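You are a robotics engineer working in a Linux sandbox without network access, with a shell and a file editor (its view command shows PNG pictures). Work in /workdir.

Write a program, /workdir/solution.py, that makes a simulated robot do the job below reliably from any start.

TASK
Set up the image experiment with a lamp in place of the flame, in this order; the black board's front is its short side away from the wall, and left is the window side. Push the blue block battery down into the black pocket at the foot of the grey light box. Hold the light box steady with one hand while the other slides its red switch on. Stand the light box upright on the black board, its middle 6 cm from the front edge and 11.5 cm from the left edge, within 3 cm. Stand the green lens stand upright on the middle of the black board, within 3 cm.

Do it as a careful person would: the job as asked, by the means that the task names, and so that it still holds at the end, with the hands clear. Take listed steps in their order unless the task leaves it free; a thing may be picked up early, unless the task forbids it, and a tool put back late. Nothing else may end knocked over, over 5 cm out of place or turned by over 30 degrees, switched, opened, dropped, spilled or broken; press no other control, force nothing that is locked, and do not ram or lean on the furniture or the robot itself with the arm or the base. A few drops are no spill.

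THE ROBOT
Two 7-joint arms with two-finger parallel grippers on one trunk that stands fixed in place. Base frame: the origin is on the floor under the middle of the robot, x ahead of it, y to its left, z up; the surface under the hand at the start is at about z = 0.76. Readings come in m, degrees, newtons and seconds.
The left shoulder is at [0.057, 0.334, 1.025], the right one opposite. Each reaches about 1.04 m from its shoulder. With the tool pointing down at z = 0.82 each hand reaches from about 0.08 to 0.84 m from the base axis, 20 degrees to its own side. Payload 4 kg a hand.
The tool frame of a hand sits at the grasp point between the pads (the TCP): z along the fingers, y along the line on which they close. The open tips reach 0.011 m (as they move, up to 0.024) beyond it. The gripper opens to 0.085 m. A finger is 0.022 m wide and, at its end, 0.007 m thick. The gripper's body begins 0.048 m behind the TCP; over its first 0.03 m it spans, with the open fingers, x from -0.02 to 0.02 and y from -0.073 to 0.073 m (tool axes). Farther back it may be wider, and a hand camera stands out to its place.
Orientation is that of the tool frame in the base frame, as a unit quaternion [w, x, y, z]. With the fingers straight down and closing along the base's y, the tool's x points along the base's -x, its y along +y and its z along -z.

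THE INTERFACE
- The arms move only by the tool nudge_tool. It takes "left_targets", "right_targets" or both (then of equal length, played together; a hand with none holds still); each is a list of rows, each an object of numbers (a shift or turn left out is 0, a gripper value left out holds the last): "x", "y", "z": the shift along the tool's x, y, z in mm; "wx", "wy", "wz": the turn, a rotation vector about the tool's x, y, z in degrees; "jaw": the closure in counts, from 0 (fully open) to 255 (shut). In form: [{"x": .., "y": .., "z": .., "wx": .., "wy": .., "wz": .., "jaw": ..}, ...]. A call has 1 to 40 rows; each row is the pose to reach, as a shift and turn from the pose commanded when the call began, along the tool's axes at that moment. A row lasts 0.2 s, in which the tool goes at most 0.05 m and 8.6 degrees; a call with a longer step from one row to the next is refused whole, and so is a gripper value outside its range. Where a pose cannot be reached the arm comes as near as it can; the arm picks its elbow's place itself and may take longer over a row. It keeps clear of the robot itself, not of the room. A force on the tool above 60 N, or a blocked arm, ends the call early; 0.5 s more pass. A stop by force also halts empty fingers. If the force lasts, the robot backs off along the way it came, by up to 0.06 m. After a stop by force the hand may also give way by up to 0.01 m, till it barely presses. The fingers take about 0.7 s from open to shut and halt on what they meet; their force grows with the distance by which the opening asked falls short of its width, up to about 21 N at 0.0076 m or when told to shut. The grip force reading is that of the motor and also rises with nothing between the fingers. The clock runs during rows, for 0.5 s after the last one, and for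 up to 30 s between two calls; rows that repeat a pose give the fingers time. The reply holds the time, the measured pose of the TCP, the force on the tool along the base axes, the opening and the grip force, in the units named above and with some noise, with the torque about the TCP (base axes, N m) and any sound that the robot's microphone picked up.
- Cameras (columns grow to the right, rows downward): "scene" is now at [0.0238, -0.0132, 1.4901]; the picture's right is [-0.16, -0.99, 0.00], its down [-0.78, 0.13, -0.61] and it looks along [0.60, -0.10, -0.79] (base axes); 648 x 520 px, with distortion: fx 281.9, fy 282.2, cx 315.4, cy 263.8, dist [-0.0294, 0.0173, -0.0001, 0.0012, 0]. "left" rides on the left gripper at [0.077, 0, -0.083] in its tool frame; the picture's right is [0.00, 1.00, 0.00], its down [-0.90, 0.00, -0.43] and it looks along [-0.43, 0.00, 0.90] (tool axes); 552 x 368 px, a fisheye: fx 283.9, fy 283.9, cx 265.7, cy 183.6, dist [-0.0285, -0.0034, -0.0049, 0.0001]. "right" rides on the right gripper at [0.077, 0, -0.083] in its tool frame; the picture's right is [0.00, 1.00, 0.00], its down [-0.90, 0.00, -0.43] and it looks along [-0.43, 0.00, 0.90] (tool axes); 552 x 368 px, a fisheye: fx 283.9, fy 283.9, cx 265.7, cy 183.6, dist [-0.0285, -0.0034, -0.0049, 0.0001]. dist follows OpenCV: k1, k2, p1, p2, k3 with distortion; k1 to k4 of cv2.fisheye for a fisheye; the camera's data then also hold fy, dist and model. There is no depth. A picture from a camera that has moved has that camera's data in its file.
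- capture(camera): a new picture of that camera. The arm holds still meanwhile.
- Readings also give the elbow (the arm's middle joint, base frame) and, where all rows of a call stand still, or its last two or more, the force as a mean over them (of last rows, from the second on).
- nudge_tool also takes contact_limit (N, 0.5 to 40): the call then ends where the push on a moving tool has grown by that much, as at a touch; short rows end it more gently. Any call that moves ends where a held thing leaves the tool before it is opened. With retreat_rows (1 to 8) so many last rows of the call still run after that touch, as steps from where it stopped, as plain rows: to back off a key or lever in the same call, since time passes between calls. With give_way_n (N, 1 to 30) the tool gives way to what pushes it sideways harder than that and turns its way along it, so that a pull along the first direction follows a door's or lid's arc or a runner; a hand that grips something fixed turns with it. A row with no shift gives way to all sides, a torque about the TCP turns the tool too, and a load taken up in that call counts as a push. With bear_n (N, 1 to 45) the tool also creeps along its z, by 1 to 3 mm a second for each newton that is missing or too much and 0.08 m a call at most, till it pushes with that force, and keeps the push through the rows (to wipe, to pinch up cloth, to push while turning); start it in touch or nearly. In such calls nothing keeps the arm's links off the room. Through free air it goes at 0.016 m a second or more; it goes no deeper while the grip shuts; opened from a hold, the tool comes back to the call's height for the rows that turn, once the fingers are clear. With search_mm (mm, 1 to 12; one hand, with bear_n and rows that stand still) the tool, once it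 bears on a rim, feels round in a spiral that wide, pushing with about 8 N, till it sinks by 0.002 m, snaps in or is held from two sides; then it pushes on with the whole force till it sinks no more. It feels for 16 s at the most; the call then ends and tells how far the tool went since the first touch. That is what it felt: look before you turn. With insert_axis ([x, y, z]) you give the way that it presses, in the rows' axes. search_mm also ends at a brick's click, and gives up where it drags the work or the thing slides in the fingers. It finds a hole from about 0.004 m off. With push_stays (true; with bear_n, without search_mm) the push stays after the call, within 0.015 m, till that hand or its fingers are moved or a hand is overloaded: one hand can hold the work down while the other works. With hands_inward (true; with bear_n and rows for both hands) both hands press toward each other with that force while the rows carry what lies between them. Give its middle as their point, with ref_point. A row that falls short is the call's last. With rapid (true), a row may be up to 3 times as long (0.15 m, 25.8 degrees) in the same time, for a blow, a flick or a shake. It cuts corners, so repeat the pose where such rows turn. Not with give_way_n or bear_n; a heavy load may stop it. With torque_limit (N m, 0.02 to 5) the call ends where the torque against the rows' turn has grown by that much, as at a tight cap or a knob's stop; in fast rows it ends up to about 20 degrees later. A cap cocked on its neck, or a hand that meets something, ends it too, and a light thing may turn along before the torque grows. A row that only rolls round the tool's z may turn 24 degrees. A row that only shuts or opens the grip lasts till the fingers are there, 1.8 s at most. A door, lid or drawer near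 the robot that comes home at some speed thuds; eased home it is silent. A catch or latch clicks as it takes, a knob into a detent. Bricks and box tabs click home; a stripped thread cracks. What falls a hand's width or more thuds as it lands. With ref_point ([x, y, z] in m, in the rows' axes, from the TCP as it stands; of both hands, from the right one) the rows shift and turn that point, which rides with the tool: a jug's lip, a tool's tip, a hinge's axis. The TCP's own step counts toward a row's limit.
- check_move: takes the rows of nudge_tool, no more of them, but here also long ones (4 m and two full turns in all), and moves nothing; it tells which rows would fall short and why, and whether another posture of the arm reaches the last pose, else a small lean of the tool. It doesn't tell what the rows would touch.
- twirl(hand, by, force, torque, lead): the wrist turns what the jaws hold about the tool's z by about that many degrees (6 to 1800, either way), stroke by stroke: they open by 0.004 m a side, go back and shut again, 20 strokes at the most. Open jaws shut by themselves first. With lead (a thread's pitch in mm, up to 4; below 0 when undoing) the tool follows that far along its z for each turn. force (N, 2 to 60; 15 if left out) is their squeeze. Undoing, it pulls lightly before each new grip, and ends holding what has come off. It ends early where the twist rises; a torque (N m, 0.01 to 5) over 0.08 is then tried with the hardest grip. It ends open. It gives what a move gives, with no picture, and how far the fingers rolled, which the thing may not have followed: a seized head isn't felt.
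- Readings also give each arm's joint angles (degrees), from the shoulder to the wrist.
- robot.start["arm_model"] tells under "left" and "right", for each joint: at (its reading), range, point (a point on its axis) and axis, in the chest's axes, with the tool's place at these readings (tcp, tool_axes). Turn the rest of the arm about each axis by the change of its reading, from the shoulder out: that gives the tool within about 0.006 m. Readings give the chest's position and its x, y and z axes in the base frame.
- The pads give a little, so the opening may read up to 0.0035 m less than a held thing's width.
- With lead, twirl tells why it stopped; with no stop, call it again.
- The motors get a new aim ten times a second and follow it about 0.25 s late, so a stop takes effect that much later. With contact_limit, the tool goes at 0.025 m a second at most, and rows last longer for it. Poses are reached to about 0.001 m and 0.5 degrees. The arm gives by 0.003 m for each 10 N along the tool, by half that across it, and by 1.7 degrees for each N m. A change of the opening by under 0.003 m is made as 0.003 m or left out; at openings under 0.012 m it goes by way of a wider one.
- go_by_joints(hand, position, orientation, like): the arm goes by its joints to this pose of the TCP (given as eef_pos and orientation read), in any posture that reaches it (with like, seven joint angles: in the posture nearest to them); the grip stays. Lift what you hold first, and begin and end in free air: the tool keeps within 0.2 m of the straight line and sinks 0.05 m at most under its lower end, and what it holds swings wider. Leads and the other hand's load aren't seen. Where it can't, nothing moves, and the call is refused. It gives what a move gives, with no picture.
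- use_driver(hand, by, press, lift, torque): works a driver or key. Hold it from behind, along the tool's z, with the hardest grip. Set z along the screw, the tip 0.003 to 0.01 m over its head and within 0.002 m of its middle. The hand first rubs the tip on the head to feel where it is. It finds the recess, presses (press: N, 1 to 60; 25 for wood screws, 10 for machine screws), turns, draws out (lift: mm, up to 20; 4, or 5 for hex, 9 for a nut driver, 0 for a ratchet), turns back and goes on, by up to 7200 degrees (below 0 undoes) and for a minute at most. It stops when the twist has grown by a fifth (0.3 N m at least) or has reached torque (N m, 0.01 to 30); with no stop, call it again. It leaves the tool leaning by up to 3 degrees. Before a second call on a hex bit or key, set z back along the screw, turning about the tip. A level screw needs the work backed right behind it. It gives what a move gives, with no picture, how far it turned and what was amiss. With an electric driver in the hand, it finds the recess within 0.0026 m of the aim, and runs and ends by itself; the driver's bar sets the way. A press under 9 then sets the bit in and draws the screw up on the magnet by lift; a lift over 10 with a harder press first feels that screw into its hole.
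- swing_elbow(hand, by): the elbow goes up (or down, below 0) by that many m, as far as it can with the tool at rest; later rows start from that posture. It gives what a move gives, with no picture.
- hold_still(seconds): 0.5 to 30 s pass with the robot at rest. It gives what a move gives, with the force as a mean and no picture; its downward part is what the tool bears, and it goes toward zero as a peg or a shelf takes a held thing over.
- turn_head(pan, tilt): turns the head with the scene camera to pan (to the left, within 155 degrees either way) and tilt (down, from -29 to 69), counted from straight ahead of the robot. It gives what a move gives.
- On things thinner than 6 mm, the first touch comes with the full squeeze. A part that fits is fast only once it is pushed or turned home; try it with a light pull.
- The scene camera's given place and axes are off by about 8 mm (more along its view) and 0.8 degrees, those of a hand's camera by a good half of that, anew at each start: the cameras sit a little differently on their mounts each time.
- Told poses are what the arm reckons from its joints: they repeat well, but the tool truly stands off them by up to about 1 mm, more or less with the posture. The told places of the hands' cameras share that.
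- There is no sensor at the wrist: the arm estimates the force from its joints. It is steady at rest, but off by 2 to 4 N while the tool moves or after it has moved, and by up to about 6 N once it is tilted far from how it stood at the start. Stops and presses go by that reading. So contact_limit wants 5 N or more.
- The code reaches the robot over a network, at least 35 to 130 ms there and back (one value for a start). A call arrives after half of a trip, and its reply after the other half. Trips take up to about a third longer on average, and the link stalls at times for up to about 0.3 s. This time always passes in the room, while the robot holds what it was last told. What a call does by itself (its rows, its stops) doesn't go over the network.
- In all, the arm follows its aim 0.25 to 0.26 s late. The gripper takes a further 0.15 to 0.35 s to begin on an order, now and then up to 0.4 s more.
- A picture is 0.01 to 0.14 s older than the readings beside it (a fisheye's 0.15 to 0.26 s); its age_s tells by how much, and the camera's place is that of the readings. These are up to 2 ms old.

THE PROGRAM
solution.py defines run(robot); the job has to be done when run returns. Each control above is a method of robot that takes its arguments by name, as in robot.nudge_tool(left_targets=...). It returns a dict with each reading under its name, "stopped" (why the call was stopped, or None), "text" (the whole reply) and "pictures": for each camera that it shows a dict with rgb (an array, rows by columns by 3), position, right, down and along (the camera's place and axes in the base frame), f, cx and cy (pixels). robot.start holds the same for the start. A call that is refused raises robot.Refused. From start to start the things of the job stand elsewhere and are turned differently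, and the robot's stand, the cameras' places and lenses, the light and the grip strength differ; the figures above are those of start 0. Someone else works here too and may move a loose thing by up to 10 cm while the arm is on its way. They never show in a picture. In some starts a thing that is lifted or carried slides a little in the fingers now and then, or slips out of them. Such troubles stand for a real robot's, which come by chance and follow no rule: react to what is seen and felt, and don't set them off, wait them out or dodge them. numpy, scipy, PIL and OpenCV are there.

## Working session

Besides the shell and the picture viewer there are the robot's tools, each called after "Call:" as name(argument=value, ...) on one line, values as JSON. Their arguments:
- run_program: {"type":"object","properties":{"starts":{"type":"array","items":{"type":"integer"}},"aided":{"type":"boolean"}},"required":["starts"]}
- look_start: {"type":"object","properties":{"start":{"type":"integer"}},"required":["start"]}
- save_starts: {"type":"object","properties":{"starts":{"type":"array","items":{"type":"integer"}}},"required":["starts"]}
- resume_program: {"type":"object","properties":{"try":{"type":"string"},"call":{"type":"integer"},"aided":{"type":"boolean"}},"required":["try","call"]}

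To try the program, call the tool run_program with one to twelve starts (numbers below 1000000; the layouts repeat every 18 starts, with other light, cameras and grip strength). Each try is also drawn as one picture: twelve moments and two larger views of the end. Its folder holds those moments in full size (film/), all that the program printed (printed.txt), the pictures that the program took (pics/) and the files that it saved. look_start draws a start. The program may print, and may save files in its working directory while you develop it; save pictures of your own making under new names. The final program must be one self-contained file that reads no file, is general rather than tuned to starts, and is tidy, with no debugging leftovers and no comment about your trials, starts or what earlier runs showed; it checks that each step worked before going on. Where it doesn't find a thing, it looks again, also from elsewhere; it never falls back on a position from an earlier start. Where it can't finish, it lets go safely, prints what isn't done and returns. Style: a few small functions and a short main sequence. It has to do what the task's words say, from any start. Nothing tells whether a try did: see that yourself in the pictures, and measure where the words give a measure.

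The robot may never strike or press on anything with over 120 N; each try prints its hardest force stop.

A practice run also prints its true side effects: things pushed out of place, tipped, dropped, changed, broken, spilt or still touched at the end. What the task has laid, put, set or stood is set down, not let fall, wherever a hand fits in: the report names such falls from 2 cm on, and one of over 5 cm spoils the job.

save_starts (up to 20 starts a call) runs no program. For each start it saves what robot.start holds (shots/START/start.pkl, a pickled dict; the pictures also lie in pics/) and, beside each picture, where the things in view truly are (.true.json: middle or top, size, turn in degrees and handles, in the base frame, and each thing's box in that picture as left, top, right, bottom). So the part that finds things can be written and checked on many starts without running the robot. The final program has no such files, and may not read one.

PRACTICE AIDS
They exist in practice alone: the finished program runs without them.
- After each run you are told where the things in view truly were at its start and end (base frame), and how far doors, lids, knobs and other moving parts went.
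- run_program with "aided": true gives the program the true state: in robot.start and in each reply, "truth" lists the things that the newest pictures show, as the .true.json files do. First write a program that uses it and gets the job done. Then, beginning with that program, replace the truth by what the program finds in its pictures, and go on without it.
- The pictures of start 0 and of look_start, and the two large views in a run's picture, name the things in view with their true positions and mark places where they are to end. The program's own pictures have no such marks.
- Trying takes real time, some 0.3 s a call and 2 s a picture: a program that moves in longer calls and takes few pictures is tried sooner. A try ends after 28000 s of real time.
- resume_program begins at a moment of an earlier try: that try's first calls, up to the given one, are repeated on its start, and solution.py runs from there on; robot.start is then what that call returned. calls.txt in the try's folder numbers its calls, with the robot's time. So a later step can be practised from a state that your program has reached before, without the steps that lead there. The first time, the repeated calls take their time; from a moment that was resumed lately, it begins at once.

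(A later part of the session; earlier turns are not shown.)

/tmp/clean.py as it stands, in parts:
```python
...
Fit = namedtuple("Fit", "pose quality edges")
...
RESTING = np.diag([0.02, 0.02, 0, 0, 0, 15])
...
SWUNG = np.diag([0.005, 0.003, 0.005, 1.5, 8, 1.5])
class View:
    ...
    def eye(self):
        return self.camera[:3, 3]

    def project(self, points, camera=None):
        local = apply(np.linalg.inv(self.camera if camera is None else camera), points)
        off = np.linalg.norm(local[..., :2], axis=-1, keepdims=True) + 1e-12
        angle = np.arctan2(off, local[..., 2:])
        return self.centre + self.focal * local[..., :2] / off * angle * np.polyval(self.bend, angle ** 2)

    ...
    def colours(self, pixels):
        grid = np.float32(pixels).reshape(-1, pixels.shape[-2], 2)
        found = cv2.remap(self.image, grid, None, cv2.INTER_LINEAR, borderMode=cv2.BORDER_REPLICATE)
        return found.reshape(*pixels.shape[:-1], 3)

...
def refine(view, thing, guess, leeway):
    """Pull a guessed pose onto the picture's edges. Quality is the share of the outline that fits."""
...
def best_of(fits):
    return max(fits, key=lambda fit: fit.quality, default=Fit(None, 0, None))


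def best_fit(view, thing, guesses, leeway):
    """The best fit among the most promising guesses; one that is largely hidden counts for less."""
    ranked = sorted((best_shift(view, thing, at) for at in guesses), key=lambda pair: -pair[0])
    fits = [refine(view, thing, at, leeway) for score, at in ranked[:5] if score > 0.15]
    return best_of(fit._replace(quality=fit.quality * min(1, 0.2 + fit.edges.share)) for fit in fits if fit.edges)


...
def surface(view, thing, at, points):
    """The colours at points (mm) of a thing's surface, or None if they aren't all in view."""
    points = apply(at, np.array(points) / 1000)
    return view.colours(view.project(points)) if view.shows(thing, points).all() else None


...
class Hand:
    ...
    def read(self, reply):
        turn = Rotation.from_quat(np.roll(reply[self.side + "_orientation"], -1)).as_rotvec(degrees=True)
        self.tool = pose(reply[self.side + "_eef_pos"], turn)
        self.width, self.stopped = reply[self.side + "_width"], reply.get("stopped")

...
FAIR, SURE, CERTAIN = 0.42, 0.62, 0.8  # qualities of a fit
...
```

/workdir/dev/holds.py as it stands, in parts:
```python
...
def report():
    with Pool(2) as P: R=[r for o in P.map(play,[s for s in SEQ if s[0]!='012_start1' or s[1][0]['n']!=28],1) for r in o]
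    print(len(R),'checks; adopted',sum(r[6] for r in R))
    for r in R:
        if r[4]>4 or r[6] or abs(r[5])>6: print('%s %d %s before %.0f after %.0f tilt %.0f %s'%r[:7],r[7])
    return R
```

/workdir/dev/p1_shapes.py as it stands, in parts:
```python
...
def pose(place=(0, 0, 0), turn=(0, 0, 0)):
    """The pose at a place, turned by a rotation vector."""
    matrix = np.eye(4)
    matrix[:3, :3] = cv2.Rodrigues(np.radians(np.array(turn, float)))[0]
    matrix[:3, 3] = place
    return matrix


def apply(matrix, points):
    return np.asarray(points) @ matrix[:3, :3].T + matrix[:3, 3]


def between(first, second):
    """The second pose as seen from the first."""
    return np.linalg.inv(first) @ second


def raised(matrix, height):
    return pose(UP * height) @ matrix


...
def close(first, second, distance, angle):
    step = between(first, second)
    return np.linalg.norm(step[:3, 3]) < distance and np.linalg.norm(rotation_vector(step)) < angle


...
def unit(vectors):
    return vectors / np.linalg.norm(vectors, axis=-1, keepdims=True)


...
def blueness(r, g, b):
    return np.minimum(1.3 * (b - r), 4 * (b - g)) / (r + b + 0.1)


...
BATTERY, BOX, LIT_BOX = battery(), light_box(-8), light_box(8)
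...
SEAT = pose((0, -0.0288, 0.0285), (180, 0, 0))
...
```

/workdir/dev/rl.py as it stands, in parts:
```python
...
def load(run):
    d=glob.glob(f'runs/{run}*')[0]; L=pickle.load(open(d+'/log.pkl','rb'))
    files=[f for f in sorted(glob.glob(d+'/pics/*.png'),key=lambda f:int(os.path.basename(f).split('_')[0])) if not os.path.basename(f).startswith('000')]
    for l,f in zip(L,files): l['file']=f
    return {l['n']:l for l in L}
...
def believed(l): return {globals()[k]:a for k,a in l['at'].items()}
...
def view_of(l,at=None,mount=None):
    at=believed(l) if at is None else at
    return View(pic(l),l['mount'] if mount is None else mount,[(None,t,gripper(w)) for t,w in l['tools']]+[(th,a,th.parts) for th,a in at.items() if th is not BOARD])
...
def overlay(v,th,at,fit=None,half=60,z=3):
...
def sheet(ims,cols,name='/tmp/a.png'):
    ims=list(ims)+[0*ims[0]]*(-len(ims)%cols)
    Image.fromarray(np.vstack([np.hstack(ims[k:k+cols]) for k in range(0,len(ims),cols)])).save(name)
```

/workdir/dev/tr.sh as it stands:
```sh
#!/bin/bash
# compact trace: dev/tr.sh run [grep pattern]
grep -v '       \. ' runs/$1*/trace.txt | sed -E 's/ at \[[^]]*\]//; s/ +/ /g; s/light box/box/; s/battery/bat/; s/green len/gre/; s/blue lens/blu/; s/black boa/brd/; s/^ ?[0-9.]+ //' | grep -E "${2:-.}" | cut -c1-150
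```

```bash
cd /workdir; dev/tr.sh 014_start8 "TROUBLE|CHECK|STEP|PLAN"; dev/tr.sh 014_start7 "TROUBLE|CHECK|STEP|PLAN"; dev/tr.sh 014_start11 "TROUBLE|CHECK|STEP|PLAN"
```

```text
#65 ==== STEP calibrate_cameras True failures 0 real 116 s cpu 16
#73 CHECK bat_is_in False
#80 PLAN bat right w26 [ 461 -14 790 -121 0] [ 360 -30 790 -180 0]
#89 TROUBLE in track the bat isn't as it was last seen q0.82
#97 CHECK bat_is_in False
#101 PLAN bat right w26 [ 461 -14 790 -121 0] [360 -30 790 0 0]
#129 PLAN bat right w26 [379 -29 804 0 -55] [339 -30 788 0 35]
#160 PLAN box left w60 [551 188 854 294 0] [420 130 854 180 0]
#268 CHECK feel_into_pocket False
#279 CHECK bat_is_in False
#283 PLAN bat right w26 [327 69 786 0 -5] [361 -30 786 0 -5]
#390 CHECK feel_into_pocket False
#399 CHECK bat_is_in False
#407 PLAN bat right w26 [326 75 786 0 -5] [361 -30 786 0 -5]
#520 CHECK feel_into_pocket False
#530 CHECK bat_is_in False
#534 PLAN bat right w26 [317 72 788 -1 10] [358 -30 788 0 10]
#594 TROUBLE in feel_into_pocket the bat slipped out q0.00
#602 CHECK bat_is_in True
#602 ==== STEP insert_bat True failures 5 real 869 s cpu 54
#608 CHECK switch_is_on False
#636 CHECK switch_is_on True
#641 CHECK arrow_glows False
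#641 ==== STEP switch_on True failures 0 real 938 s cpu 63
#651 PLAN box right w60 [ 418 130 854 -181 -10] [ 662 -44 869 -182 -10]
#689 ==== STEP place_box True failures 0 real 1003 s cpu 69
#698 PLAN gres stand right w58 [ 575 -240 845 -175 -40] [ 812 -44 860 -182 -40]
#736 ==== STEP place_lens True failures 0 real 1062 s cpu 76
#742 CHECK bat_is_in True
#770 ==== STEP check_all True failures 0 real 1131 s cpu 98
#49 ==== STEP calibrate_cameras True failures 0 real 100 s cpu 14
#56 CHECK bat_is_in False
#63 PLAN bat right w26 [ 252 -14 790 -199 0] [ 360 -30 790 -180 0]
#72 TROUBLE in track the bat isn't as it was last seen q0.85
#79 CHECK bat_is_in False
#83 PLAN bat right w26 [252 -14 790 -19 0] [ 360 -30 790 -180 0]
#113 PLAN bat right w26 [384 -31 804 -1 -55] [339 -30 788 0 35]
#143 PLAN box right w60 [ 482 123 854 -132 0] [420 130 854 0 0]
#208 CHECK feel_into_pocket True
#214 CHECK bat_is_in False
#220 CHECK bat_is_in False
#228 PLAN bat right w26 [341 130 787 0 0] [352 -30 787 0 0]
#316 CHECK feel_into_pocket True
#322 CHECK bat_is_in True
#322 ==== STEP insert_bat True failures 2 real 517 s cpu 30
#328 CHECK switch_is_on False
#356 CHECK switch_is_on True
#361 CHECK arrow_glows True
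#361 ==== STEP switch_on True failures 0 real 604 s cpu 40
#371 PLAN box right w60 [ 450 131 854 -179 0] [ 613 -97 869 -181 0]
#406 ==== STEP place_box True failures 0 real 663 s cpu 49
#415 PLAN gres stand right w58 [ 520 -321 845 -144 -25] [ 762 -95 860 -181 -25]
#453 ==== STEP place_lens True failures 0 real 729 s cpu 56
#459 CHECK bat_is_in True
#471 ==== STEP check_all True failures 0 real 763 s cpu 72
#46 TROUBLE in find the box can't be found q0.00
#127 ==== STEP calibrate_cameras True failures 1 real 403 s cpu 109
#134 CHECK bat_is_in False
#141 PLAN bat right w17 [ 526 86 790 -155 -25] [ 360 -30 790 -270 -25]
#171 PLAN bat right w26 [378 -32 804 0 -55] [339 -30 788 0 35]
#201 PLAN box left w60 [604 141 854 184 0] [420 130 854 180 0]
#302 TROUBLE in feel_into_pocket the bat slipped out q0.00
#310 CHECK bat_is_in False
#318 PLAN bat right w26 [348 131 787 1 5] [366 -30 787 0 5]
#348 PLAN bat right w26 [388 -30 787 0 -50] [342 -30 812 0 40]
#357 TROUBLE in track the bat isn't as it was last seen q0.00
#364 CHECK bat_is_in False
#372 PLAN bat right w26 [ 425 14 787 -177 0] [ 368 -30 787 -180 0]
#396 PLAN bat right w26 [390 -30 787 0 -50] [342 -30 812 0 40]
#423 PLAN bat right w26 [378 -30 804 0 -55] [339 -30 788 0 35]
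#479 TROUBLE in feel_into_pocket the right hand didn't arrive (stopped in row 9 (right hand): the held thing left the tool; the commanded pose is now 
#487 CHECK bat_is_in False
#495 PLAN bat right w26 [350 100 786 0 5] [359 -30 786 0 5]
#612 CHECK feel_into_pocket False
#623 CHECK bat_is_in False
#627 PLAN bat right w26 [324 72 786 1 5] [359 -30 786 0 5]
#733 CHECK feel_into_pocket False
#747 CHECK bat_is_in False
#755 PLAN bat right w26 [340 71 788 0 30] [341 -30 788 0 30]
#862 CHECK feel_into_pocket False
#872 CHECK bat_is_in False
#876 PLAN bat left w26 [324 71 786 0 5] [359 -30 786 0 5]
#909 PLAN bat right w26 [360 -29 785 -1 -55] [344 -30 813 0 35]
#936 PLAN bat right w26 [381 -30 804 0 -55] [339 -30 788 0 35]
#980 TROUBLE in carry the right hand didn't arrive (stopped in row 6 (right hand): the held thing left the tool; the commanded pose is now the measure
#988 CHECK bat_is_in False
#1071 CHECK feel_into_pocket False
#1081 CHECK bat_is_in False
#1085 PLAN bat right w26 [327 72 786 2 -5] [361 -30 786 0 -5]
#1192 CHECK feel_into_pocket False
#1203 CHECK bat_is_in False
#1207 PLAN bat left w26 [326 72 786 0 -5] [361 -30 786 0 -5]
#1258 TROUBLE in check_hold the bat slipped out q0.00
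#1267 CHECK bat_is_in False
#1271 PLAN bat right w26 [344 42 788 3 10] [358 -30 788 0 10]
#1324 TROUBLE in track the box isn't as it was last seen q0.00
#1334 CHECK bat_is_in False
#1342 PLAN bat right w26 [338 71 789 0 25] [343 -30 789 0 25]
#1407 CHECK feel_into_pocket True
#1412 CHECK bat_is_in True
#1412 ==== STEP insert_bat True failures 11 real 1993 s cpu 206
#1418 CHECK switch_is_on False
#1446 CHECK switch_is_on True
#1451 CHECK arrow_glows True
#1451 ==== STEP switch_on True failures 0 real 2082 s cpu 214
#1461 PLAN box right w60 [ 418 132 854 -180 -10] [ 647 -25 869 -183 -10]
#1496 ==== STEP place_box True failures 0 real 2168 s cpu 223
#1505 PLAN gres stand right w58 [ 603 -228 845 -154 -35] [ 797 -27 860 -183 -35]
#1540 ==== STEP place_lens True failures 0 real 2249 s cpu 233
#1552 CHECK bat_is_in True
#1564 ==== STEP check_all True failures 0 real 2317 s cpu 253
```

```bash
cd /workdir; grep -H -B1 -A0 "heard" runs/01[34]*/trace.txt | cut -c1-200 | head -30; echo; sed -n '/#186 /,/#214 /p' runs/014_start7/trace.txt | cut -c1-190
```

```text
runs/013_start2/trace.txt-485.0 #282       . nu r [426.3 138.9 902.2] h-1 p-0 w30.4 [0.3, -0.1, 2.0] [ 56  45   8  65  -6  70 132] 
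runs/013_start2/trace.txt:488.8 #283       . nu r [425.1 111.1 903.5] h-0 p-0 w31.2 [1.6, 5.7, -0.9] [ 54  42   7  71  -6  67 133] heard: click
--
runs/013_start3/trace.txt-597.9 #381       . nu r [426.2 139.8 902.6] h0 p-0 w30.2 [0.1, -1.1, 1.1] [ 59  46  15  65 -12  71 136] 
runs/013_start3/trace.txt:601.5 #382       . nu r [425.9 112.1 903.2] h0 p0 w31.7 [0.0, 3.6, -1.5] [ 58  42  15  72 -11  67 137] heard: click
--
runs/013_start4/trace.txt-599.5 #372       . nu r [421.8 139.1 902.9] h1 p-0 w30.3 [0.4, -0.9, 2.7] [ 60  45  15  66 -12  70 136] 
runs/013_start4/trace.txt:603.2 #373       . nu r [421.3 111.2 903.2] h1 p0 w31.2 [0.9, 6.9, -0.5] [ 58  42  15  72 -11  67 138] heard: click
--
runs/013_start5/trace.txt-495.3 #290       . nu r [424.4 137.2 901.9] h-0 p0 w30.4 [-0.9, -0.3, 1.5] [ 55  45   7  66  -5  70 131] 
runs/013_start5/trace.txt:499.1 #291       . nu r [423.9 109.4 903.1] h0 p0 w30.8 [-0.3, 5.8, -1.8] [ 54  42   8  72  -6  66 134] heard: click
--
runs/014_start10/trace.txt-647.2 #407       . nu r [423.6 137.8 902.7] h0 p-0 w30.5 [-2.0, 3.3, 1.4] [ 55  45   7  65  -6  70 132] 
runs/014_start10/trace.txt:650.7 #408       . nu r [421.6 110.8 903.2] h-0 p0 w31.1 [-0.3, 4.7, 0.8] [ 54  42   7  72  -5  67 133] heard: click
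--
runs/014_start11/trace.txt-2332.3 #1436       . nu r [421.6 139.9 902.5] h0 p-0 w30.4 [-1.7, -0.1, 0.6] [ 59  45  15  66 -12  70 136] 
runs/014_start11/trace.txt:2336.1 #1437       . nu r [420.6 111.7 903.4] h-0 p0 w31.2 [0.4, 5.0, -0.9] [ 59  42  15  72 -10  67 136] heard: click
--
runs/014_start6/trace.txt-427.6 #244       . nu r [428.4 138.9 902.2] h-0 p0 w30.5 [-1.5, 1.2, 0.2] [ 55  46   8  65  -6  70 132] 
runs/014_start6/trace.txt:431.3 #245       . nu r [427.  110.7 902.8] h-0 p0 w31.2 [-2.1, 5.9, -0.6] [ 54  42   7  71  -6  67 134] heard: click
--
runs/014_start7/trace.txt-563.0 #346       . nu r [451.1 138.9 901.6] h1 p-0 w30.5 [-3.0, 0.1, -0.5] [ 54  48   8  60  -6  73 134] 
runs/014_start7/trace.txt:566.6 #347       . nu r [452.2 112.5 903.1] h1 p-0 w30.7 [-2.9, 6.5, -4.3] [ 52  45   7  66  -6  69 136] heard: click
--
runs/014_start8/trace.txt-1007.3 #626       . nu r [420.9 138.  903.3] h-1 p0 w29.7 [0.5, -0.4, 1.6] [ 56  45   8  66  -6  70 131] 
runs/014_start8/trace.txt:1010.9 #627       . nu r [420.5 110.8 903.1] h-1 p-0 w30.4 [-1.4, 4.2, -1.3] [ 54  42   7  72  -6  66 132] heard: click
--
runs/014_start9/trace.txt-504.3 #248       . nu r [425.7 138.8 903.1] h-0 p-0 w30.4 [-1.4, -1.4, -0.5] [ 59  46  15  65 -11  71 135] 
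runs/014_start9/trace.txt:507.9 #249       . nu r [423.8 111.2 902.8] h-0 p-0 w30.8 [-0.3, 5.9, -1.9] [ 58  42  16  72 -12  67 138] heard: click

346.4 #186       . nu r [316.8  66.5 828.9] h0 p35 w26.5 [-2.2, 2.9, 0.1] [ 91  38  18 115  52  30  57] 
347.5 #188 hold [-9 -2 45] pic 47 q0.76 battery at [350  65 797] yaw -90 tilt 180 ERR [-2 -2  1] y0 t17
348.9 #189       . nu r [304.2  71.3 828.7] h0 p35 w26.5 [0.6, -0.3, 0.7] [ 92  38  17 114  50  32  57] 
350.3 #190       . nu r [304.8  71.5 851.9] h0 p35 w26.5 [-0.8, 0.9, -1.1] [ 91  35  15 113  48  36  61] 
351.4 #192 track pic 48 q0.66 light box at [408 131 818] yaw -90 tilt 0 ERR [ 1 -1  0] y0 t0
352.6 #194 hold [-9 -2 45] pic 49 q0.84 battery at [338  70 819] yaw -90 tilt 180 ERR [-2 -2  0] y0 t17
356.8 #195       . nu r [359.7 132.8 850.4] h0 p34 w26.5 [-0.9, 2.1, 1.2] [82 41 10 99 44 40 72] 
358.8 #196       . nu r [359.8 133.2 841.5] h0 p35 w26.5 [-0.3, -0.1, 2.2] [83 42 13 99 44 38 71] stopped in row 7 (right hand): the force on the tool changed by as much as was asked; the co
359.8 #197       . nu r [359.7 132.4 851.2] h0 p35 w26.5 [-2.1, 0.8, -0.7] [83 41 12 99 43 39 72] 
360.6 #198       . nu r [358.6 132.8 850.7] h0 p35 w26.5 [-2.0, 3.3, -1.1] [ 83  41  13 100  44  38  71] 
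362.9 #199       . nu r [358.5 133.3 840.5] h0 p35 w26.5 [-1.5, 2.4, 0.1] [83 42 12 99 44 38 71] stopped in row 8 (right hand): the force on the tool changed by as much as was asked; the com
365.4 #200       . nu r [358.1 133.1 832.2] h-0 p35 w26.5 [-2.4, 1.5, 4.0] [83 43 13 99 44 37 70] stopped in row 10 (right hand): the force on the tool changed by as much as was asked; the c
366.8 #201       . nu r [358.7 132.4 850. ] h-0 p35 w26.5 [0.6, 2.9, -1.0] [83 41 12 99 44 39 71] 
367.6 #202       . nu r [360.9 132.8 851. ] h0 p35 w26.5 [-1.5, 3.3, -1.1] [82 41 12 99 44 39 72] 
370.2 #203       . nu r [361.6 133.3 837.9] h0 p35 w26.5 [-1.2, 2.0, -1.0] [83 42 12 99 45 37 70] stopped in row 9 (right hand): the force on the tool changed by as much as was asked; the co
373.1 #204       . nu r [362.2 133.3 826. ] h0 p35 w26.5 [0.0, 2.2, 3.2] [ 83  44  12 100  45  36  69] stopped in row 11 (right hand): the force on the tool changed by as much as was asked; 
374.7 #205       . nu r [362.  132.8 850.9] h0 p34 w26.5 [-1.1, 2.7, -0.3] [81 41 10 98 43 40 73] 
375.5 #206       . nu r [359.7 134.6 850.2] h0 p35 w26.5 [-1.4, 1.0, -0.1] [82 41 11 99 44 40 71] 
377.7 #207       . nu r [360.  136.  836.7] h1 p35 w26.5 [-1.1, -1.0, 3.2] [82 42 12 99 45 38 70] 
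380.5 #208       . nu r [359.9 133.5 813.6] h0 p35 w26.5 [-2.7, 2.9, 4.6] [ 83  45  12 100  47  35  67] 
380.5 #208 CHECK feel_into_pocket True
381.7 #209       . nu r [359.8 133.7 813.7] h0 p35 w52.0 [-0.8, 2.6, 3.8] [ 83  45  12 100  46  36  67] 
383.5 #210       . nu r [360.7 133.4 989.8] h0 p35 w52.0 [-0.8, 2.4, 1.0] [78 29  5 89 37 57 87] 
385.2 #211       . go r [337.3 131.7 991. ] h-0 p20 w52.0 [0.5, 2.7, 0.1] [ 71  28   2  83  20  63 102] 
386.1 #212       . nu r [338.2 131.3 986.9] h-0 p20 w51.5 [-0.6, 1.7, -0.1] [ 70  29   2  83  20  63 103] 
387.2 #214 spot pic 50 q0.83 light box at [433 131 818] yaw -89 tilt 0 ERR [ 0 -1  0] y0 t0
```

```bash
cd /workdir; cat > /tmp/t2.py <<'EOF'
exec(open('dev/rl.py').read())
ims=[]
for d in sorted(glob.glob('runs/01[2-9]*')):
    run=os.path.basename(d); L=load(run); last=None
    for x in open(d+'/trace.txt'):
        if ' pic ' in x: last=int(x.split('pic ')[1].split()[0])
        if 'CHECK battery_is_in' in x:
            l=L[last]; B=believed(l); box=LIT_BOX if LIT_BOX in B else BOX
            v=view_of(l); at=refine(v,box,B[box],RESTING).pose
            f=best_fit(v,box,[B[box]],RESTING)
            if f.pose is not None: at=f.pose
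            B[box]=at; v=view_of(l,B)
            T={t['name']:t for t in l['truth']}
            tb=apply(np.linalg.inv(at@SEAT),T['block battery']['centre'])*1000 if 'block battery' in T else None
            if tb is not None and np.abs(tb).max()>60 and 'False' in x: continue
            lee=np.diag([0.002,0.002,0,0,0,3])
            qs=[refine(v,BATTERY,raised(at@SEAT,h),lee) for h in np.arange(0,0.03,0.004)]
            # blue profile on far top edge plane
            hs=np.arange(-8,34,2)
            prof=[np.median(blueness(*v.colours(v.project(apply(at@SEAT,np.array([(xx,-8.7,-24.2-h) for xx in (-6,-3,0,3,6)])/1000))).T)) for h in hs]
            print(run,last,x.split()[-1],None if tb is None else tb.round(),' '.join('%.2f'%q.quality for q in qs),'|',' '.join('%d'%(10*p) for p in prof))
            if 'True' in x: ims.append(overlay(v,BATTERY,at@SEAT,best_of(qs),50,2))
sheet(ims,7)
EOF
python /tmp/t2.py
```

```text
012_start0 62 True [ 1. -2. -1.] 0.61 0.62 0.61 0.62 0.63 0.64 0.64 0.58 | 2 1 1 1 1 0 0 0 0 0 0 0 0 0 0 0 0 0 0 0 0
012_start1 70 True [-1.  1. -1.] 0.20 0.43 0.44 0.38 0.37 0.43 0.36 0.30 | 2 2 1 1 1 0 0 0 0 0 0 0 0 0 0 0 0 0 0 0 0
013_start2 63 True [-1. -1. -1.] 0.41 0.42 0.43 0.41 0.37 0.32 0.33 0.41 | 3 3 3 2 2 2 1 0 0 0 0 0 0 0 0 0 0 0 0 0 0
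013_start2 99 True [-1.  2. -1.] 0.07 0.48 0.47 0.32 0.22 0.43 0.34 0.27 | 2 2 2 1 1 1 1 0 0 0 0 0 0 0 0 0 0 0 0 0 0
013_start3 70 True [ 1.  0. -1.] 0.24 0.47 0.48 0.40 0.41 0.29 0.28 0.17 | 2 2 2 2 1 1 0 0 0 0 0 0 0 0 0 0 0 0 0 0 0
013_start3 104 True [ 1.  1. -1.] 0.09 0.48 0.47 0.36 0.18 0.37 0.30 0.24 | 2 2 2 2 1 1 1 0 0 0 0 0 0 0 0 0 0 0 0 0 0
013_start4 56 False [15. 57. 19.] 0.45 0.47 0.49 0.45 0.49 0.33 0.34 0.35 | 1 1 1 1 1 1 1 0 0 0 0 0 0 0 0 0 0 0 0 0 0
013_start4 86 True [-1. -5. -1.] 0.38 0.40 0.41 0.19 0.27 0.27 0.19 0.30 | 3 3 2 2 2 1 0 0 0 0 0 0 0 0 0 0 0 0 0 0 0
013_start4 128 True [-0. -5. -1.] 0.03 0.47 0.47 0.42 0.27 0.26 0.27 0.24 | 2 2 2 2 2 1 1 0 0 0 0 0 0 0 0 0 0 0 0 0 0
013_start5 62 True [ 0. -2. -1.] 0.45 0.44 0.43 0.39 0.27 0.35 0.27 0.27 | 2 2 2 2 1 1 1 0 0 0 0 0 0 0 0 0 0 0 0 0 0
013_start5 113 True [-0. -1. -1.] 0.22 0.48 0.49 0.38 0.26 0.28 0.28 0.24 | 2 2 2 2 1 1 1 0 0 0 0 0 0 0 0 0 0 0 0 0 0
014_start10 73 True [-1. -1. -1.] 0.15 0.45 0.44 0.39 0.28 0.31 0.25 0.26 | 2 2 2 2 2 1 1 0 0 0 0 0 0 0 0 0 0 0 0 0 0
014_start10 109 True [-2. -1. -1.] 0.11 0.49 0.52 0.42 0.30 0.34 0.29 0.28 | 3 2 2 2 1 1 1 0 0 0 0 0 0 0 0 0 0 0 0 0 0
014_start11 41 False [51. 52.  4.] 0.63 0.62 0.60 0.64 0.41 0.41 0.41 0.16 | 1 1 1 1 1 1 0 0 0 0 0 0 0 0 0 0 0 0 0 0 0
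014_start11 74 False [ 1. 45. 19.] 0.45 0.46 0.48 0.45 0.35 0.36 0.38 0.16 | 1 1 1 1 1 1 0 0 0 0 0 0 0 0 0 0 0 0 0 0 0
014_start11 116 False [31. 38.  4.] 0.43 0.45 0.48 0.45 0.38 0.40 0.41 0.14 | 1 1 1 1 1 1 0 0 0 0 0 0 0 0 0 0 0 0 0 0 0
014_start11 274 True [-1. -1. -1.] 0.19 0.40 0.40 0.35 0.21 0.33 0.26 0.24 | 2 2 2 2 1 1 0 0 0 0 0 0 0 0 0 0 0 0 0 0 0
014_start11 309 True [ 0. -2. -1.] 0.00 0.47 0.46 0.32 0.24 0.29 0.26 0.20 | 2 2 2 1 1 1 0 0 0 0 0 0 0 0 0 0 0 0 0 0 0
014_start6 50 True [ 2. -2. -1.] 0.21 0.43 0.42 0.40 0.28 0.30 0.31 0.30 | 2 2 2 2 2 1 1 0 0 0 0 0 0 0 0 0 0 0 0 0 0
014_start6 85 True [ 2. -2. -1.] 0.08 0.47 0.47 0.38 0.32 0.29 0.29 0.25 | 2 2 2 2 2 1 1 0 0 0 0 0 0 0 0 0 0 0 0 0 0
014_start7 70 True [-1.  1. -1.] 0.22 0.44 0.43 0.35 0.22 0.35 0.31 0.27 | 2 2 2 1 1 1 1 0 0 0 0 0 0 0 0 0 0 0 0 0 0
014_start7 104 True [-1.  1. -1.] 0.00 0.46 0.44 0.31 0.19 0.40 0.32 0.26 | 2 2 2 2 1 1 1 0 0 0 0 0 0 0 0 0 0 0 0 0 0
014_start8 108 True [ -1.  -0. -22.] 0.17 0.19 0.17 0.41 0.39 0.38 0.34 0.42 | 2 2 2 2 2 2 2 2 2 2 3 3 3 2 2 2 0 0 0 0 0
014_start8 143 True [ -0.  -0. -21.] 0.32 0.31 0.22 0.31 0.34 0.34 0.34 0.44 | 2 2 2 2 2 2 2 2 2 2 2 2 2 2 2 1 0 0 0 0 0
014_start9 57 True [ 0. -1. -1.] 0.10 0.40 0.40 0.37 0.24 0.28 0.27 0.21 | 2 2 2 2 1 1 0 0 0 0 0 0 0 0 0 0 0 0 0 0 0
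014_start9 97 True [-1. -1. -0.] 0.06 0.47 0.50 0.41 0.27 0.24 0.24 0.23 | 2 2 2 2 1 1 0 0 0 0 0 0 0 0 0 0 0 0 0 0 0
```

View /tmp/a.png

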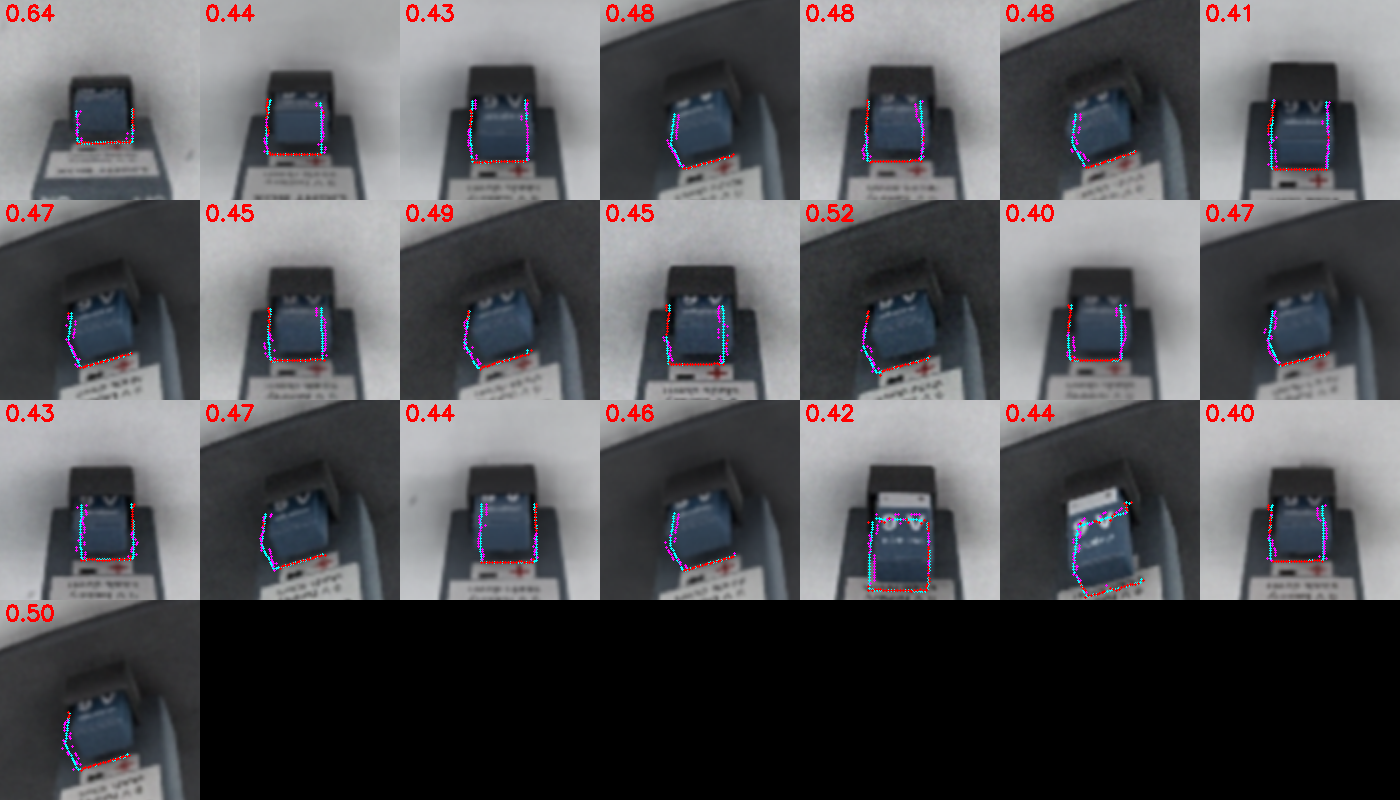

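```bash
cd /workdir; cat > /tmp/t2.py <<'EOF'
exec(open('dev/rl.py').read())
ims=[]; DATA=[]
for d in sorted(glob.glob('runs/01[2-9]*')):
    run=os.path.basename(d); L=load(run); last=None
    for x in open(d+'/trace.txt'):
        if ' pic ' in x: last=int(x.split('pic ')[1].split()[0])
        if 'CHECK battery_is_in' in x:
            l=L[last]; B=believed(l); box=LIT_BOX if LIT_BOX in B else BOX
            v=view_of(l); at=B[box]
            f=best_fit(v,box,[B[box]],RESTING)
            if f.pose is not None: at=f.pose
            B[box]=at; v=view_of(l,B)
            T={t['name']:t for t in l['truth']}
            tb=apply(np.linalg.inv(at@SEAT),T['block battery']['centre'])*1000 if 'block battery' in T else np.full(3,99.)
            DATA.append((run,last,l,B,box,at,tb))
            g=np.array([(xx,-15.1,z) for z in np.arange(80,0,-0.5) for xx in np.arange(-25,25,0.5)])/1000
            im=np.uint8(np.clip(v.colours(v.project(apply(at,g)).reshape(160,100,2))*220,0,255)).copy()
            for z in (50,60): im[int((80-z)*2),:6]=(255,255,0)
            ims.append(im)
pickle.dump([(r,n,l,{[k for k in ('BOX','LIT_BOX','LENS','OTHER_LENS','BOARD','BATTERY') if globals()[k] is t][0]:a for t,a in B.items()},at,tb) for r,n,l,B,box,at,tb in DATA],open('/tmp/checks.pkl','wb'))
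print(len(ims))
sheet(ims,14)
EOF
python /tmp/t2.py
```

```text
62
```

View /tmp/a.png

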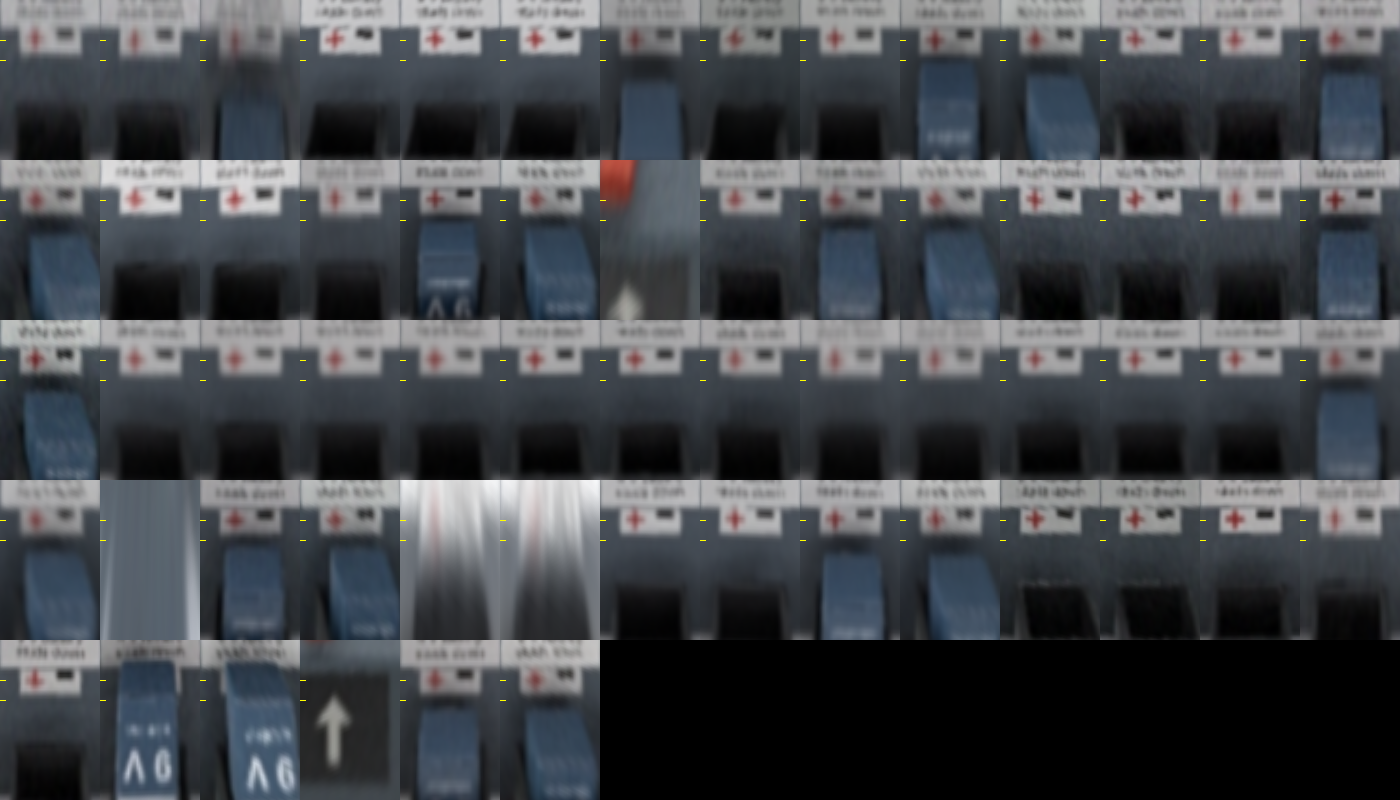

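```bash
cd /workdir; cat > /tmp/t3.py <<'EOF'
exec(open('dev/rl.py').read())
def battery_height(view, box):
    hs=range(0,34,2)
    edge = surface(view, BATTERY, box @ SEAT, [(x, -8.7, -24.2 - h) for h in hs for x in (-3,0,3)])
    if edge is None: return None,None,None
    light = edge[:,0].reshape(-1,3).mean(1)
    h=hs[np.argmax(light>light.min()+0.4*np.ptp(light))]
    face = surface(view, BATTERY, box @ SEAT, [(x, 8.7, z - h) for x in (-8,-4,0,4,8) for z in (-18,-14,-10)])
    return h, None if face is None else np.median(blueness(*face.T)), light
for r,n,l,B,at,tb in pickle.load(open('/tmp/checks.pkl','rb')):
    v=view_of(l,{globals()[k]:a for k,a in B.items()})
    h,b,light=battery_height(v,at)
    e=apply(np.linalg.inv(at),v.eye)
    print(r,n,'IN' if np.abs(tb).max()<8 else 'RIM' if np.abs(tb).max()<25 else '-',h,None if b is None else round(float(b),2),(e*1000).round(), None if light is None else ''.join('%d'%min(9,10*x) for x in light))
EOF
python /tmp/t3.py | sort -k3,3 -k5,5n
```

```text
013_start4 26 - 8 0.0 [  18. -187.  282.] 33347998889998888
013_start5 15 - None None [ 30.  95. 330.] None
014_start9 25 - None None [ 33. 140. 314.] None
012_start0 37 - 10 0.01 [  -2. -150.  315.] 22223467777777767
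013_start3 53 - 8 0.01 [   2. -188.  281.] 22346787766776677
013_start4 20 - 8 0.01 [  17. -187.  281.] 33357999888998898
013_start4 56 - 10 0.01 [  -2. -147.  308.] 22233577776677767
014_start11 172 - 8 0.01 [  -8. -196.  288.] 22346776666776676
014_start11 198 - 10 0.01 [  -8. -154.  315.] 22234567766677767
014_start11 209 - 10 0.01 [  -6. -155.  315.] 22234567766667766
014_start8 91 - 8 0.01 [   0. -185.  279.] 22236777766776676
013_start2 47 - 8 0.02 [  -4. -185.  277.] 22235776667776666
014_start11 116 - 8 0.02 [  -7. -197.  288.] 22346777667776666
014_start11 41 - 8 0.02 [ -18. -195.  288.] 22346777767777677
014_start11 74 - 8 0.02 [  -7. -196.  287.] 22346777667776666
014_start11 87 - 8 0.02 [  -7. -196.  287.] 22346777777777666
014_start6 19 - 24 0.02 [  3.  -1. 354.] 11111111111111222
014_start7 52 - 8 0.02 [  -8. -180.  276.] 22346787777776777
014_start8 73 - 10 0.02 [  -1. -143.  305.] 22223567777777767
012_start0 52 - 10 0.03 [  -2. -151.  315.] 22234577776777767
012_start1 36 - 6 0.03 [  34. -220.  243.] 33468888888877886
012_start1 41 - 6 0.03 [  35. -219.  243.] 33478888878877887
013_start2 20 - 8 0.03 [  34. -181.  277.] 22234565555665555
013_start5 45 - 8 0.03 [  -7. -185.  284.] 22345777666776676
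014_start10 20 - 8 0.03 [ -29. -181.  274.] 22236777667876677
014_start10 26 - 8 0.03 [ -29. -181.  273.] 22236777666876677
014_start10 57 - 10 0.03 [  -3. -144.  299.] 22233577777787767
014_start11 136 - 6 0.03 [  -4. -233.  247.] 22367776677766776
014_start11 154 - 6 0.03 [  -6. -233.  247.] 22367776667766776
014_start7 50 - 6 0.03 [  -7. -204.  273.] 22357887767876776
014_start8 56 - 6 0.03 [   0. -219.  242.] 22357776767876775
012_start1 22 - 6 0.04 [  34. -219.  242.] 33368888878877886
013_start3 20 - 6 0.04 [ -39. -220.  243.] 22357776667766775
014_start11 226 - 6 0.04 [  -5. -233.  249.] 22467776667766765
014_start11 241 - 6 0.04 [  -6. -234.  248.] 22467776667766765
014_start7 15 - 24 0.04 [-10. -47. 334.] 11111222222233344
014_start8 20 - 6 0.04 [ -50. -210.  242.] 22246665556655665
014_start8 26 - 6 0.04 [ -49. -208.  243.] 22246665556765665
014_start11 257 - 6 0.05 [  -5. -233.  248.] 22467777667766765
014_start7 21 - 22 0.05 [ -9. -48. 335.] 11111222222333445
014_start9 57 IN 8 0.2 [   1. -190.  285.] 21124566556766676
013_start2 63 IN 8 0.22 [  -3. -185.  277.] 21124455555666676
013_start3 104 IN 8 0.22 [ -71. -172.  278.] 11123566556777777
013_start3 70 IN 8 0.22 [  -0. -188.  280.] 11124566666776677
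013_start5 62 IN 8 0.22 [  -6. -184.  285.] 11123455555676677
014_start11 274 IN 8 0.22 [  -5. -195.  288.] 11124555556666676
014_start6 50 IN 8 0.23 [  -3. -194.  286.] 21124555555665676
014_start7 104 IN 8 0.23 [ -60. -168.  273.] 11124566656777777
012_start1 70 IN 12 0.24 [  -5. -144.  306.] 11111344555556666
013_start2 99 IN 8 0.24 [ -60. -175.  275.] 11124566556776677
013_start4 86 IN 8 0.24 [   3. -223.  244.] 21235555557766776
014_start10 73 IN 8 0.24 [  -3. -181.  272.] 11124566665776776
014_start11 309 IN 8 0.24 [ -62. -185.  286.] 11124566556776677
014_start7 70 IN 8 0.24 [  -6. -183.  275.] 11124566666776677
014_start9 97 IN 10 0.24 [ -60. -178.  282.] 11123566556787777
013_start4 128 IN 10 0.25 [ -59. -179.  279.] 21124566556776687
013_start5 113 IN 10 0.25 [ -64. -174.  282.] 11124566556787678
014_start10 109 IN 8 0.26 [ -60. -173.  271.] 11124566556786688
012_start0 62 IN 18 0.27 [  -3. -103.  336.] 11111222345555566
014_start6 85 IN 10 0.27 [ -62. -179.  284.] 21124566556777677
014_start8 143 RIM 24 0.21 [ -59. -171.  277.] 33322222212245555
014_start8 108 RIM 24 0.24 [   2. -184.  279.] 22322211111234455
```

```bash
cd /workdir; for d in runs/01[234]*; do echo $d; grep -B3 "CHECK feel_into_pocket True" $d/trace.txt | grep "nu r" | tail -2 | sed -E 's/\[[ 0-9-]+\] ?(stopped)?.*$/ \1/' | cut -c1-120;  grep -B80 "CHECK feel_into_pocket True" $d/trace.txt | grep " hold " | tail -1; done; cat shots/0/pics/*scene.true.json 2>/dev/null | head -c 3000
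```

```text
runs/012_start0
462.1 #271       . nu r [374.8 127.6 831. ] h1 p35 w26.4 [0.0, 0.8, 1.0]  
464.7 #272       . nu r [374.6 127.2 817.2] h0 p35 w26.4 [-1.1, -0.2, 9.6]  
431.6 #251 hold [ 4  0 33] pic 61 q0.70 battery at [334  68 819] yaw -89 tilt 180 ERR [-1  0  0] y1 t1
runs/012_start1
505.9 #287       . nu r [376.3 130.  831.8] h-0 p31 w26.2 [1.7, 2.3, 1.8]  
508.4 #288       . nu r [376.3 130.4 818.6] h-0 p31 w26.2 [0.4, -0.4, 10.7]  
499.7 #285 hold [ 1  0 34] pic 69 q0.74 battery at [338  69 819] yaw -90 tilt 180 ERR [2 0 0] y0 t1
runs/013_start2
436.4 #252       . nu r [381.4 130.5 835. ] h0 p27 w26.4 [2.9, -0.1, 2.0]  
439.2 #253       . nu r [380.6 130.7 821.1] h-0 p28 w26.4 [-0.4, -2.9, 12.8]  
423.0 #244 hold [ 3  0 35] pic 62 q0.80 battery at [338  70 818] yaw -90 tilt 177 ERR [1 0 1] y-1 t2
runs/013_start3
548.8 #351       . nu r [380.9 130.  832.1] h1 p29 w26.3 [0.1, -0.4, 0.2]  
551.4 #352       . nu r [381.5 130.8 819.5] h0 p29 w26.3 [-1.8, -2.4, 10.4]  
512.4 #325 hold [ 3  0 33] pic 69 q0.98 battery at [336  72 820] yaw -90 tilt 163 ERR [0 0 0] y-0 t-6
runs/013_start4
548.1 #341       . nu r [370.8 131.8 833.4] h-0 p43 w26.4 [-1.5, 1.8, 3.0]  stopped
551.3 #342       . nu r [371.  132.1 813.9] h-1 p44 w26.4 [-1.8, 0.4, 14.6]  
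541.7 #339 hold [ 3  0 32] pic 85 q1.00 battery at [334  70 820] yaw -90 tilt 178 ERR [-1  0 -1] y0 t9
runs/013_start5
432.6 #257       . nu r [376.6 127.6 833.6] h1 p31 w26.4 [-0.6, 0.4, -1.6]  
435.2 #258       . nu r [377.1 128.1 820.1] h0 p31 w26.4 [-0.7, -1.7, 7.3]  
418.8 #249 hold [ 3  1 35] pic 61 q0.71 battery at [339  69 817] yaw -89 tilt 179 ERR [ 0  1 -1] y-0 t1
runs/014_start10
599.4 #377       . nu r [373.9 131.4 834.3] h-0 p35 w26.3 [-1.1, 3.2, 3.0]  
601.9 #378       . nu r [374.1 132.  818.4] h-0 p35 w26.3 [-1.1, 2.5, 6.9]  
553.4 #345 hold [ 1  0 39] pic 72 q0.83 battery at [336  70 819] yaw -90 tilt 180 ERR [ 4  0 -3] y0 t1
runs/014_start11
2280.3 #1406       . nu r [375.7 132.8 831.4] h-1 p35 w26.2 [-0.2, -1.3, 0.4]  
2282.8 #1407       . nu r [376.  133.2 817.5] h-0 p35 w26.2 [-2.1, -3.8, 11.0]  
2266.4 #1398 hold [ 3  0 33] pic 273 q0.69 battery at [336  71 819] yaw -90 tilt 180 ERR [0 0 0] y1 t-0
runs/014_start6
378.6 #213       . nu r [380.6 128.3 828.3] h1 p35 w26.5 [0.3, 1.5, -1.3]  
381.3 #214       . nu r [380.5 128.6 817.1] h1 p35 w26.5 [-1.3, 1.2, 0.3]  stopped
349.6 #190 hold [ 6  1 27] pic 49 q0.76 battery at [332  71 822] yaw -89 tilt 180 ERR [-6  1  2] y0 t1
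runs/014_start7
510.3 #315       . nu r [402.9 132.  829.6] h1 p35 w26.5 [-2.2, 1.9, 2.6]  
512.9 #316       . nu r [403.3 132.  818.2] h1 p35 w26.5 [-1.9, 0.9, 15.3]  
473.5 #286 hold [ 5 -1 29] pic 69 q0.97 battery at [365  69 820] yaw -89 tilt 180 ERR [-4 -2  3] y0 t1
runs/014_start8
runs/014_start9
450.7 #217       . nu r [377.3 131.9 831.1] h-0 p35 w26.4 [1.4, 0.1, -3.1]  
453.8 #218       . nu r [377.4 131.6 818.2] h-0 p35 w26.4 [-0.3, -0.9, 0.5]  stopped
444.3 #215 hold [ 3  0 33] pic 56 q0.77 battery at [337  71 819] yaw -90 tilt 180 ERR [0 1 0] y-0 t1
{"time_s": 0.0, "things": [{"name": "block battery", "centre": [0.405, -0.011, 0.784], "size": [0.026, 0.018, 0.048], "yaw": -63.0, "tilt": 0, "foot_top_z": [0.76, 0.808], "box": [288, 306, 300, 323]}, {"name": "light box battery well", "top": [0.456, 0.191, 0.764], "size": [0.03, 0.02], "yaw": -120.0}, {"name": "light box", "centre": [0.469, 0.183, 0.818], "size": [0.06, 0.057, 0.116], "yaw": -120.0, "tilt": 0, "foot_top_z": [0.76, 0.876], "box": [206, 275, 240, 318]}, {"name": "light box switch", "centre": [0.487, 0.182, 0.882], "handles": [[0.487, 0.182, 0.882]], "moves": "slides", "axis": [-0.5, -0.87, 0.0], "now": 0.0, "shut_open": [0.0, 0.016], "box": [212, 276, 219, 283]}, {"name": "base board", "centre": [0.742, -0.001, 0.768], "size": [0.222, 0.433, 0.015], "yaw": 92.0, "tilt": 0, "foot_top_z": [0.76, 0.775], "box": [246, 190, 325, 289]}, {"name": "medium-focus convex lens stand", "centre": [0.492, -0.167, 0.82], "size": [0.066, 0.044, 0.12], "yaw": 137.0, "tilt": 0, "foot_top_z": [0.76, 0.88], "box": [330, 258, 353, 296]}, {"name": "concave lens stand", "centre": [0.67, -0.2, 0.82], "size": [0.066, 0.044, 0.12], "yaw": -90.0, "tilt": 0, "foot_top_z": [0.76, 0.88], "box": [329, 216, 351, 248]}]}
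```

```bash
cd /workdir; cat > /tmp/t.py <<'EOF'
exec(open('dev/holds.py').read())
import sys
def estimate(view,thing,tool,grasp,passed):
    before=passed[0]
    at=tool@np.linalg.inv(grasp)
    across=np.zeros((6,6)); across[:3,:2]=0.001*view.camera[:3,:2]
    def judge(guess):
        fit=refine(view,thing,guess,across)
        return Fit(fit.pose,fit.quality-(np.linalg.norm((fit.pose-guess)[:3,3])/0.006)**2,None)
    fit=kept=judge(at)
    info='kept %.2f'%kept.quality
    if kept.quality>0.72: return grasp,info
    downs=unit(np.unique(np.linspace(-before[2,:3],-tool[2,:3],3).round(1),axis=0))
    slides=[pose(s*d) for d in downs for s in np.arange(0.007,0.029,0.003)]
    slid=best_of(judge(tool@s@np.linalg.inv(grasp)) for s in slides)
    info+=' slid %.2f'%slid.quality
    if slid.quality>kept.quality+0.12 and slid.quality>SURE: return between(slid.pose,tool),info
    if kept.quality<0.55:
        axes=np.kron(np.eye(2),tool[:3,:3])
        free=best_of(refine(view,thing,raised(tool@pose(turn=(0,w,0))@np.linalg.inv(grasp),-s),axes@SWUNG) for s in np.arange(0,0.03,0.005) for w in (0,-15,15))
        info+=' free %.2f'%free.quality
        if free.quality>max(kept.quality+0.15,0.5) and not close(free.pose,at,0.004,5): return between(free.pose,tool),info
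    return grasp,info
R=report()
EOF
time python /tmp/t.py
```

```text
466 checks; adopted 26
12_start0 20 bat before 12 after 2 tilt 0 True kept 0.15 slid 0.83
12_start0 26 bat before 3 after 3 tilt 8 False kept 0.66 slid 0.34
12_start0 32 lig before 14 after 2 tilt 0 True kept -0.20 slid 0.32 free 0.86
12_start0 87 gre before 12 after 2 tilt 0 True kept 0.29 slid 0.55 free 0.89
12_start0 90 gre before 14 after 3 tilt 0 True kept 0.17 slid 0.22 free 0.92
12_start1 84 lig before 13 after 1 tilt 0 True kept 0.09 slid 0.76
13_start2 33 bat before 4 after 4 tilt -0 True kept 0.65 slid 0.86
13_start4 31 bat before 13 after 3 tilt 0 True kept 0.21 slid 0.84
13_start4 37 bat before 11 after 1 tilt 1 True kept 0.53 slid 0.84
13_start4 62 bat before 12 after 1 tilt -0 True kept 0.20 slid 0.86
13_start4 117 gre before 14 after 14 tilt -8 False kept 0.08 slid 0.09 free 0.43
13_start4 118 gre before 14 after 14 tilt -9 False kept 0.08 slid 0.09 free 0.43
13_start4 123 gre before 10 after 3 tilt 0 True kept 0.53 slid 0.45 free 0.92
13_start5 80 lig before 4 after 2 tilt 0 True kept 0.29 slid 0.23 free 0.91
13_start5 90 gre before 12 after 3 tilt 0 True kept 0.16 slid 0.50 free 0.97
13_start5 91 gre before 5 after 5 tilt -3 False kept 0.55 slid 0.47
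13_start5 92 gre before 4 after 5 tilt -2 True kept 0.49 slid 0.40 free 0.91
13_start5 93 gre before 5 after 5 tilt -2 False kept 0.92
13_start5 94 gre before 5 after 5 tilt -2 False kept 0.90
13_start5 95 gre before 5 after 5 tilt -2 False kept 0.90
14_start11 130 bat before 13 after 5 tilt -0 True kept 0.24 slid 0.89
14_start11 131 bat before 5 after 5 tilt 1 False kept 0.92
14_start11 132 bat before 4 after 4 tilt -0 False kept 0.95
14_start11 141 bat before 13 after 0 tilt -0 True kept 0.18 slid 0.84
14_start11 147 bat before 13 after 1 tilt 6 True kept 0.57 slid 0.92
14_start11 177 bat before 13 after 6 tilt 8 True kept 0.37 slid 0.47 free 0.89
14_start11 178 bat before 7 after 7 tilt 8 False kept 0.91
14_start11 184 bat before 12 after 1 tilt -1 True kept 0.50 slid 0.78
14_start11 189 bat before 12 after 4 tilt -1 True kept 0.12 slid 0.92
14_start11 190 bat before 4 after 4 tilt 1 False kept 0.93
14_start11 191 bat before 5 after 5 tilt 1 False kept 0.96
14_start7 25 bat before 8 after 4 tilt -3 True kept 0.18 slid 0.76
14_start7 26 bat before 13 after 6 tilt -2 True kept 0.22 slid 0.80
14_start7 27 bat before 5 after 5 tilt -3 False kept 0.79
14_start7 28 bat before 6 after 6 tilt -2 False kept 0.74
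14_start7 41 lig before 5 after 2 tilt -0 True kept 0.36 slid 0.60 free 0.83
14_start7 46 bat before 20 after 13 tilt -16 True kept 0.38 slid 0.77
14_start7 47 bat before 13 after 13 tilt 17 False kept 0.78
14_start7 49 bat before 13 after 13 tilt 17 False kept 0.78
14_start7 86 lig before 5 after 1 tilt 0 True kept 0.32 slid 0.37 free 0.90
14_start8 31 bat before 13 after 2 tilt 0 True kept 0.12 slid 0.67
14_start8 102 bat before 12 after 2 tilt 4 True kept 0.60 slid 0.90
real	0m21.105s
user	0m40.244s
sys	0m0.574s
```

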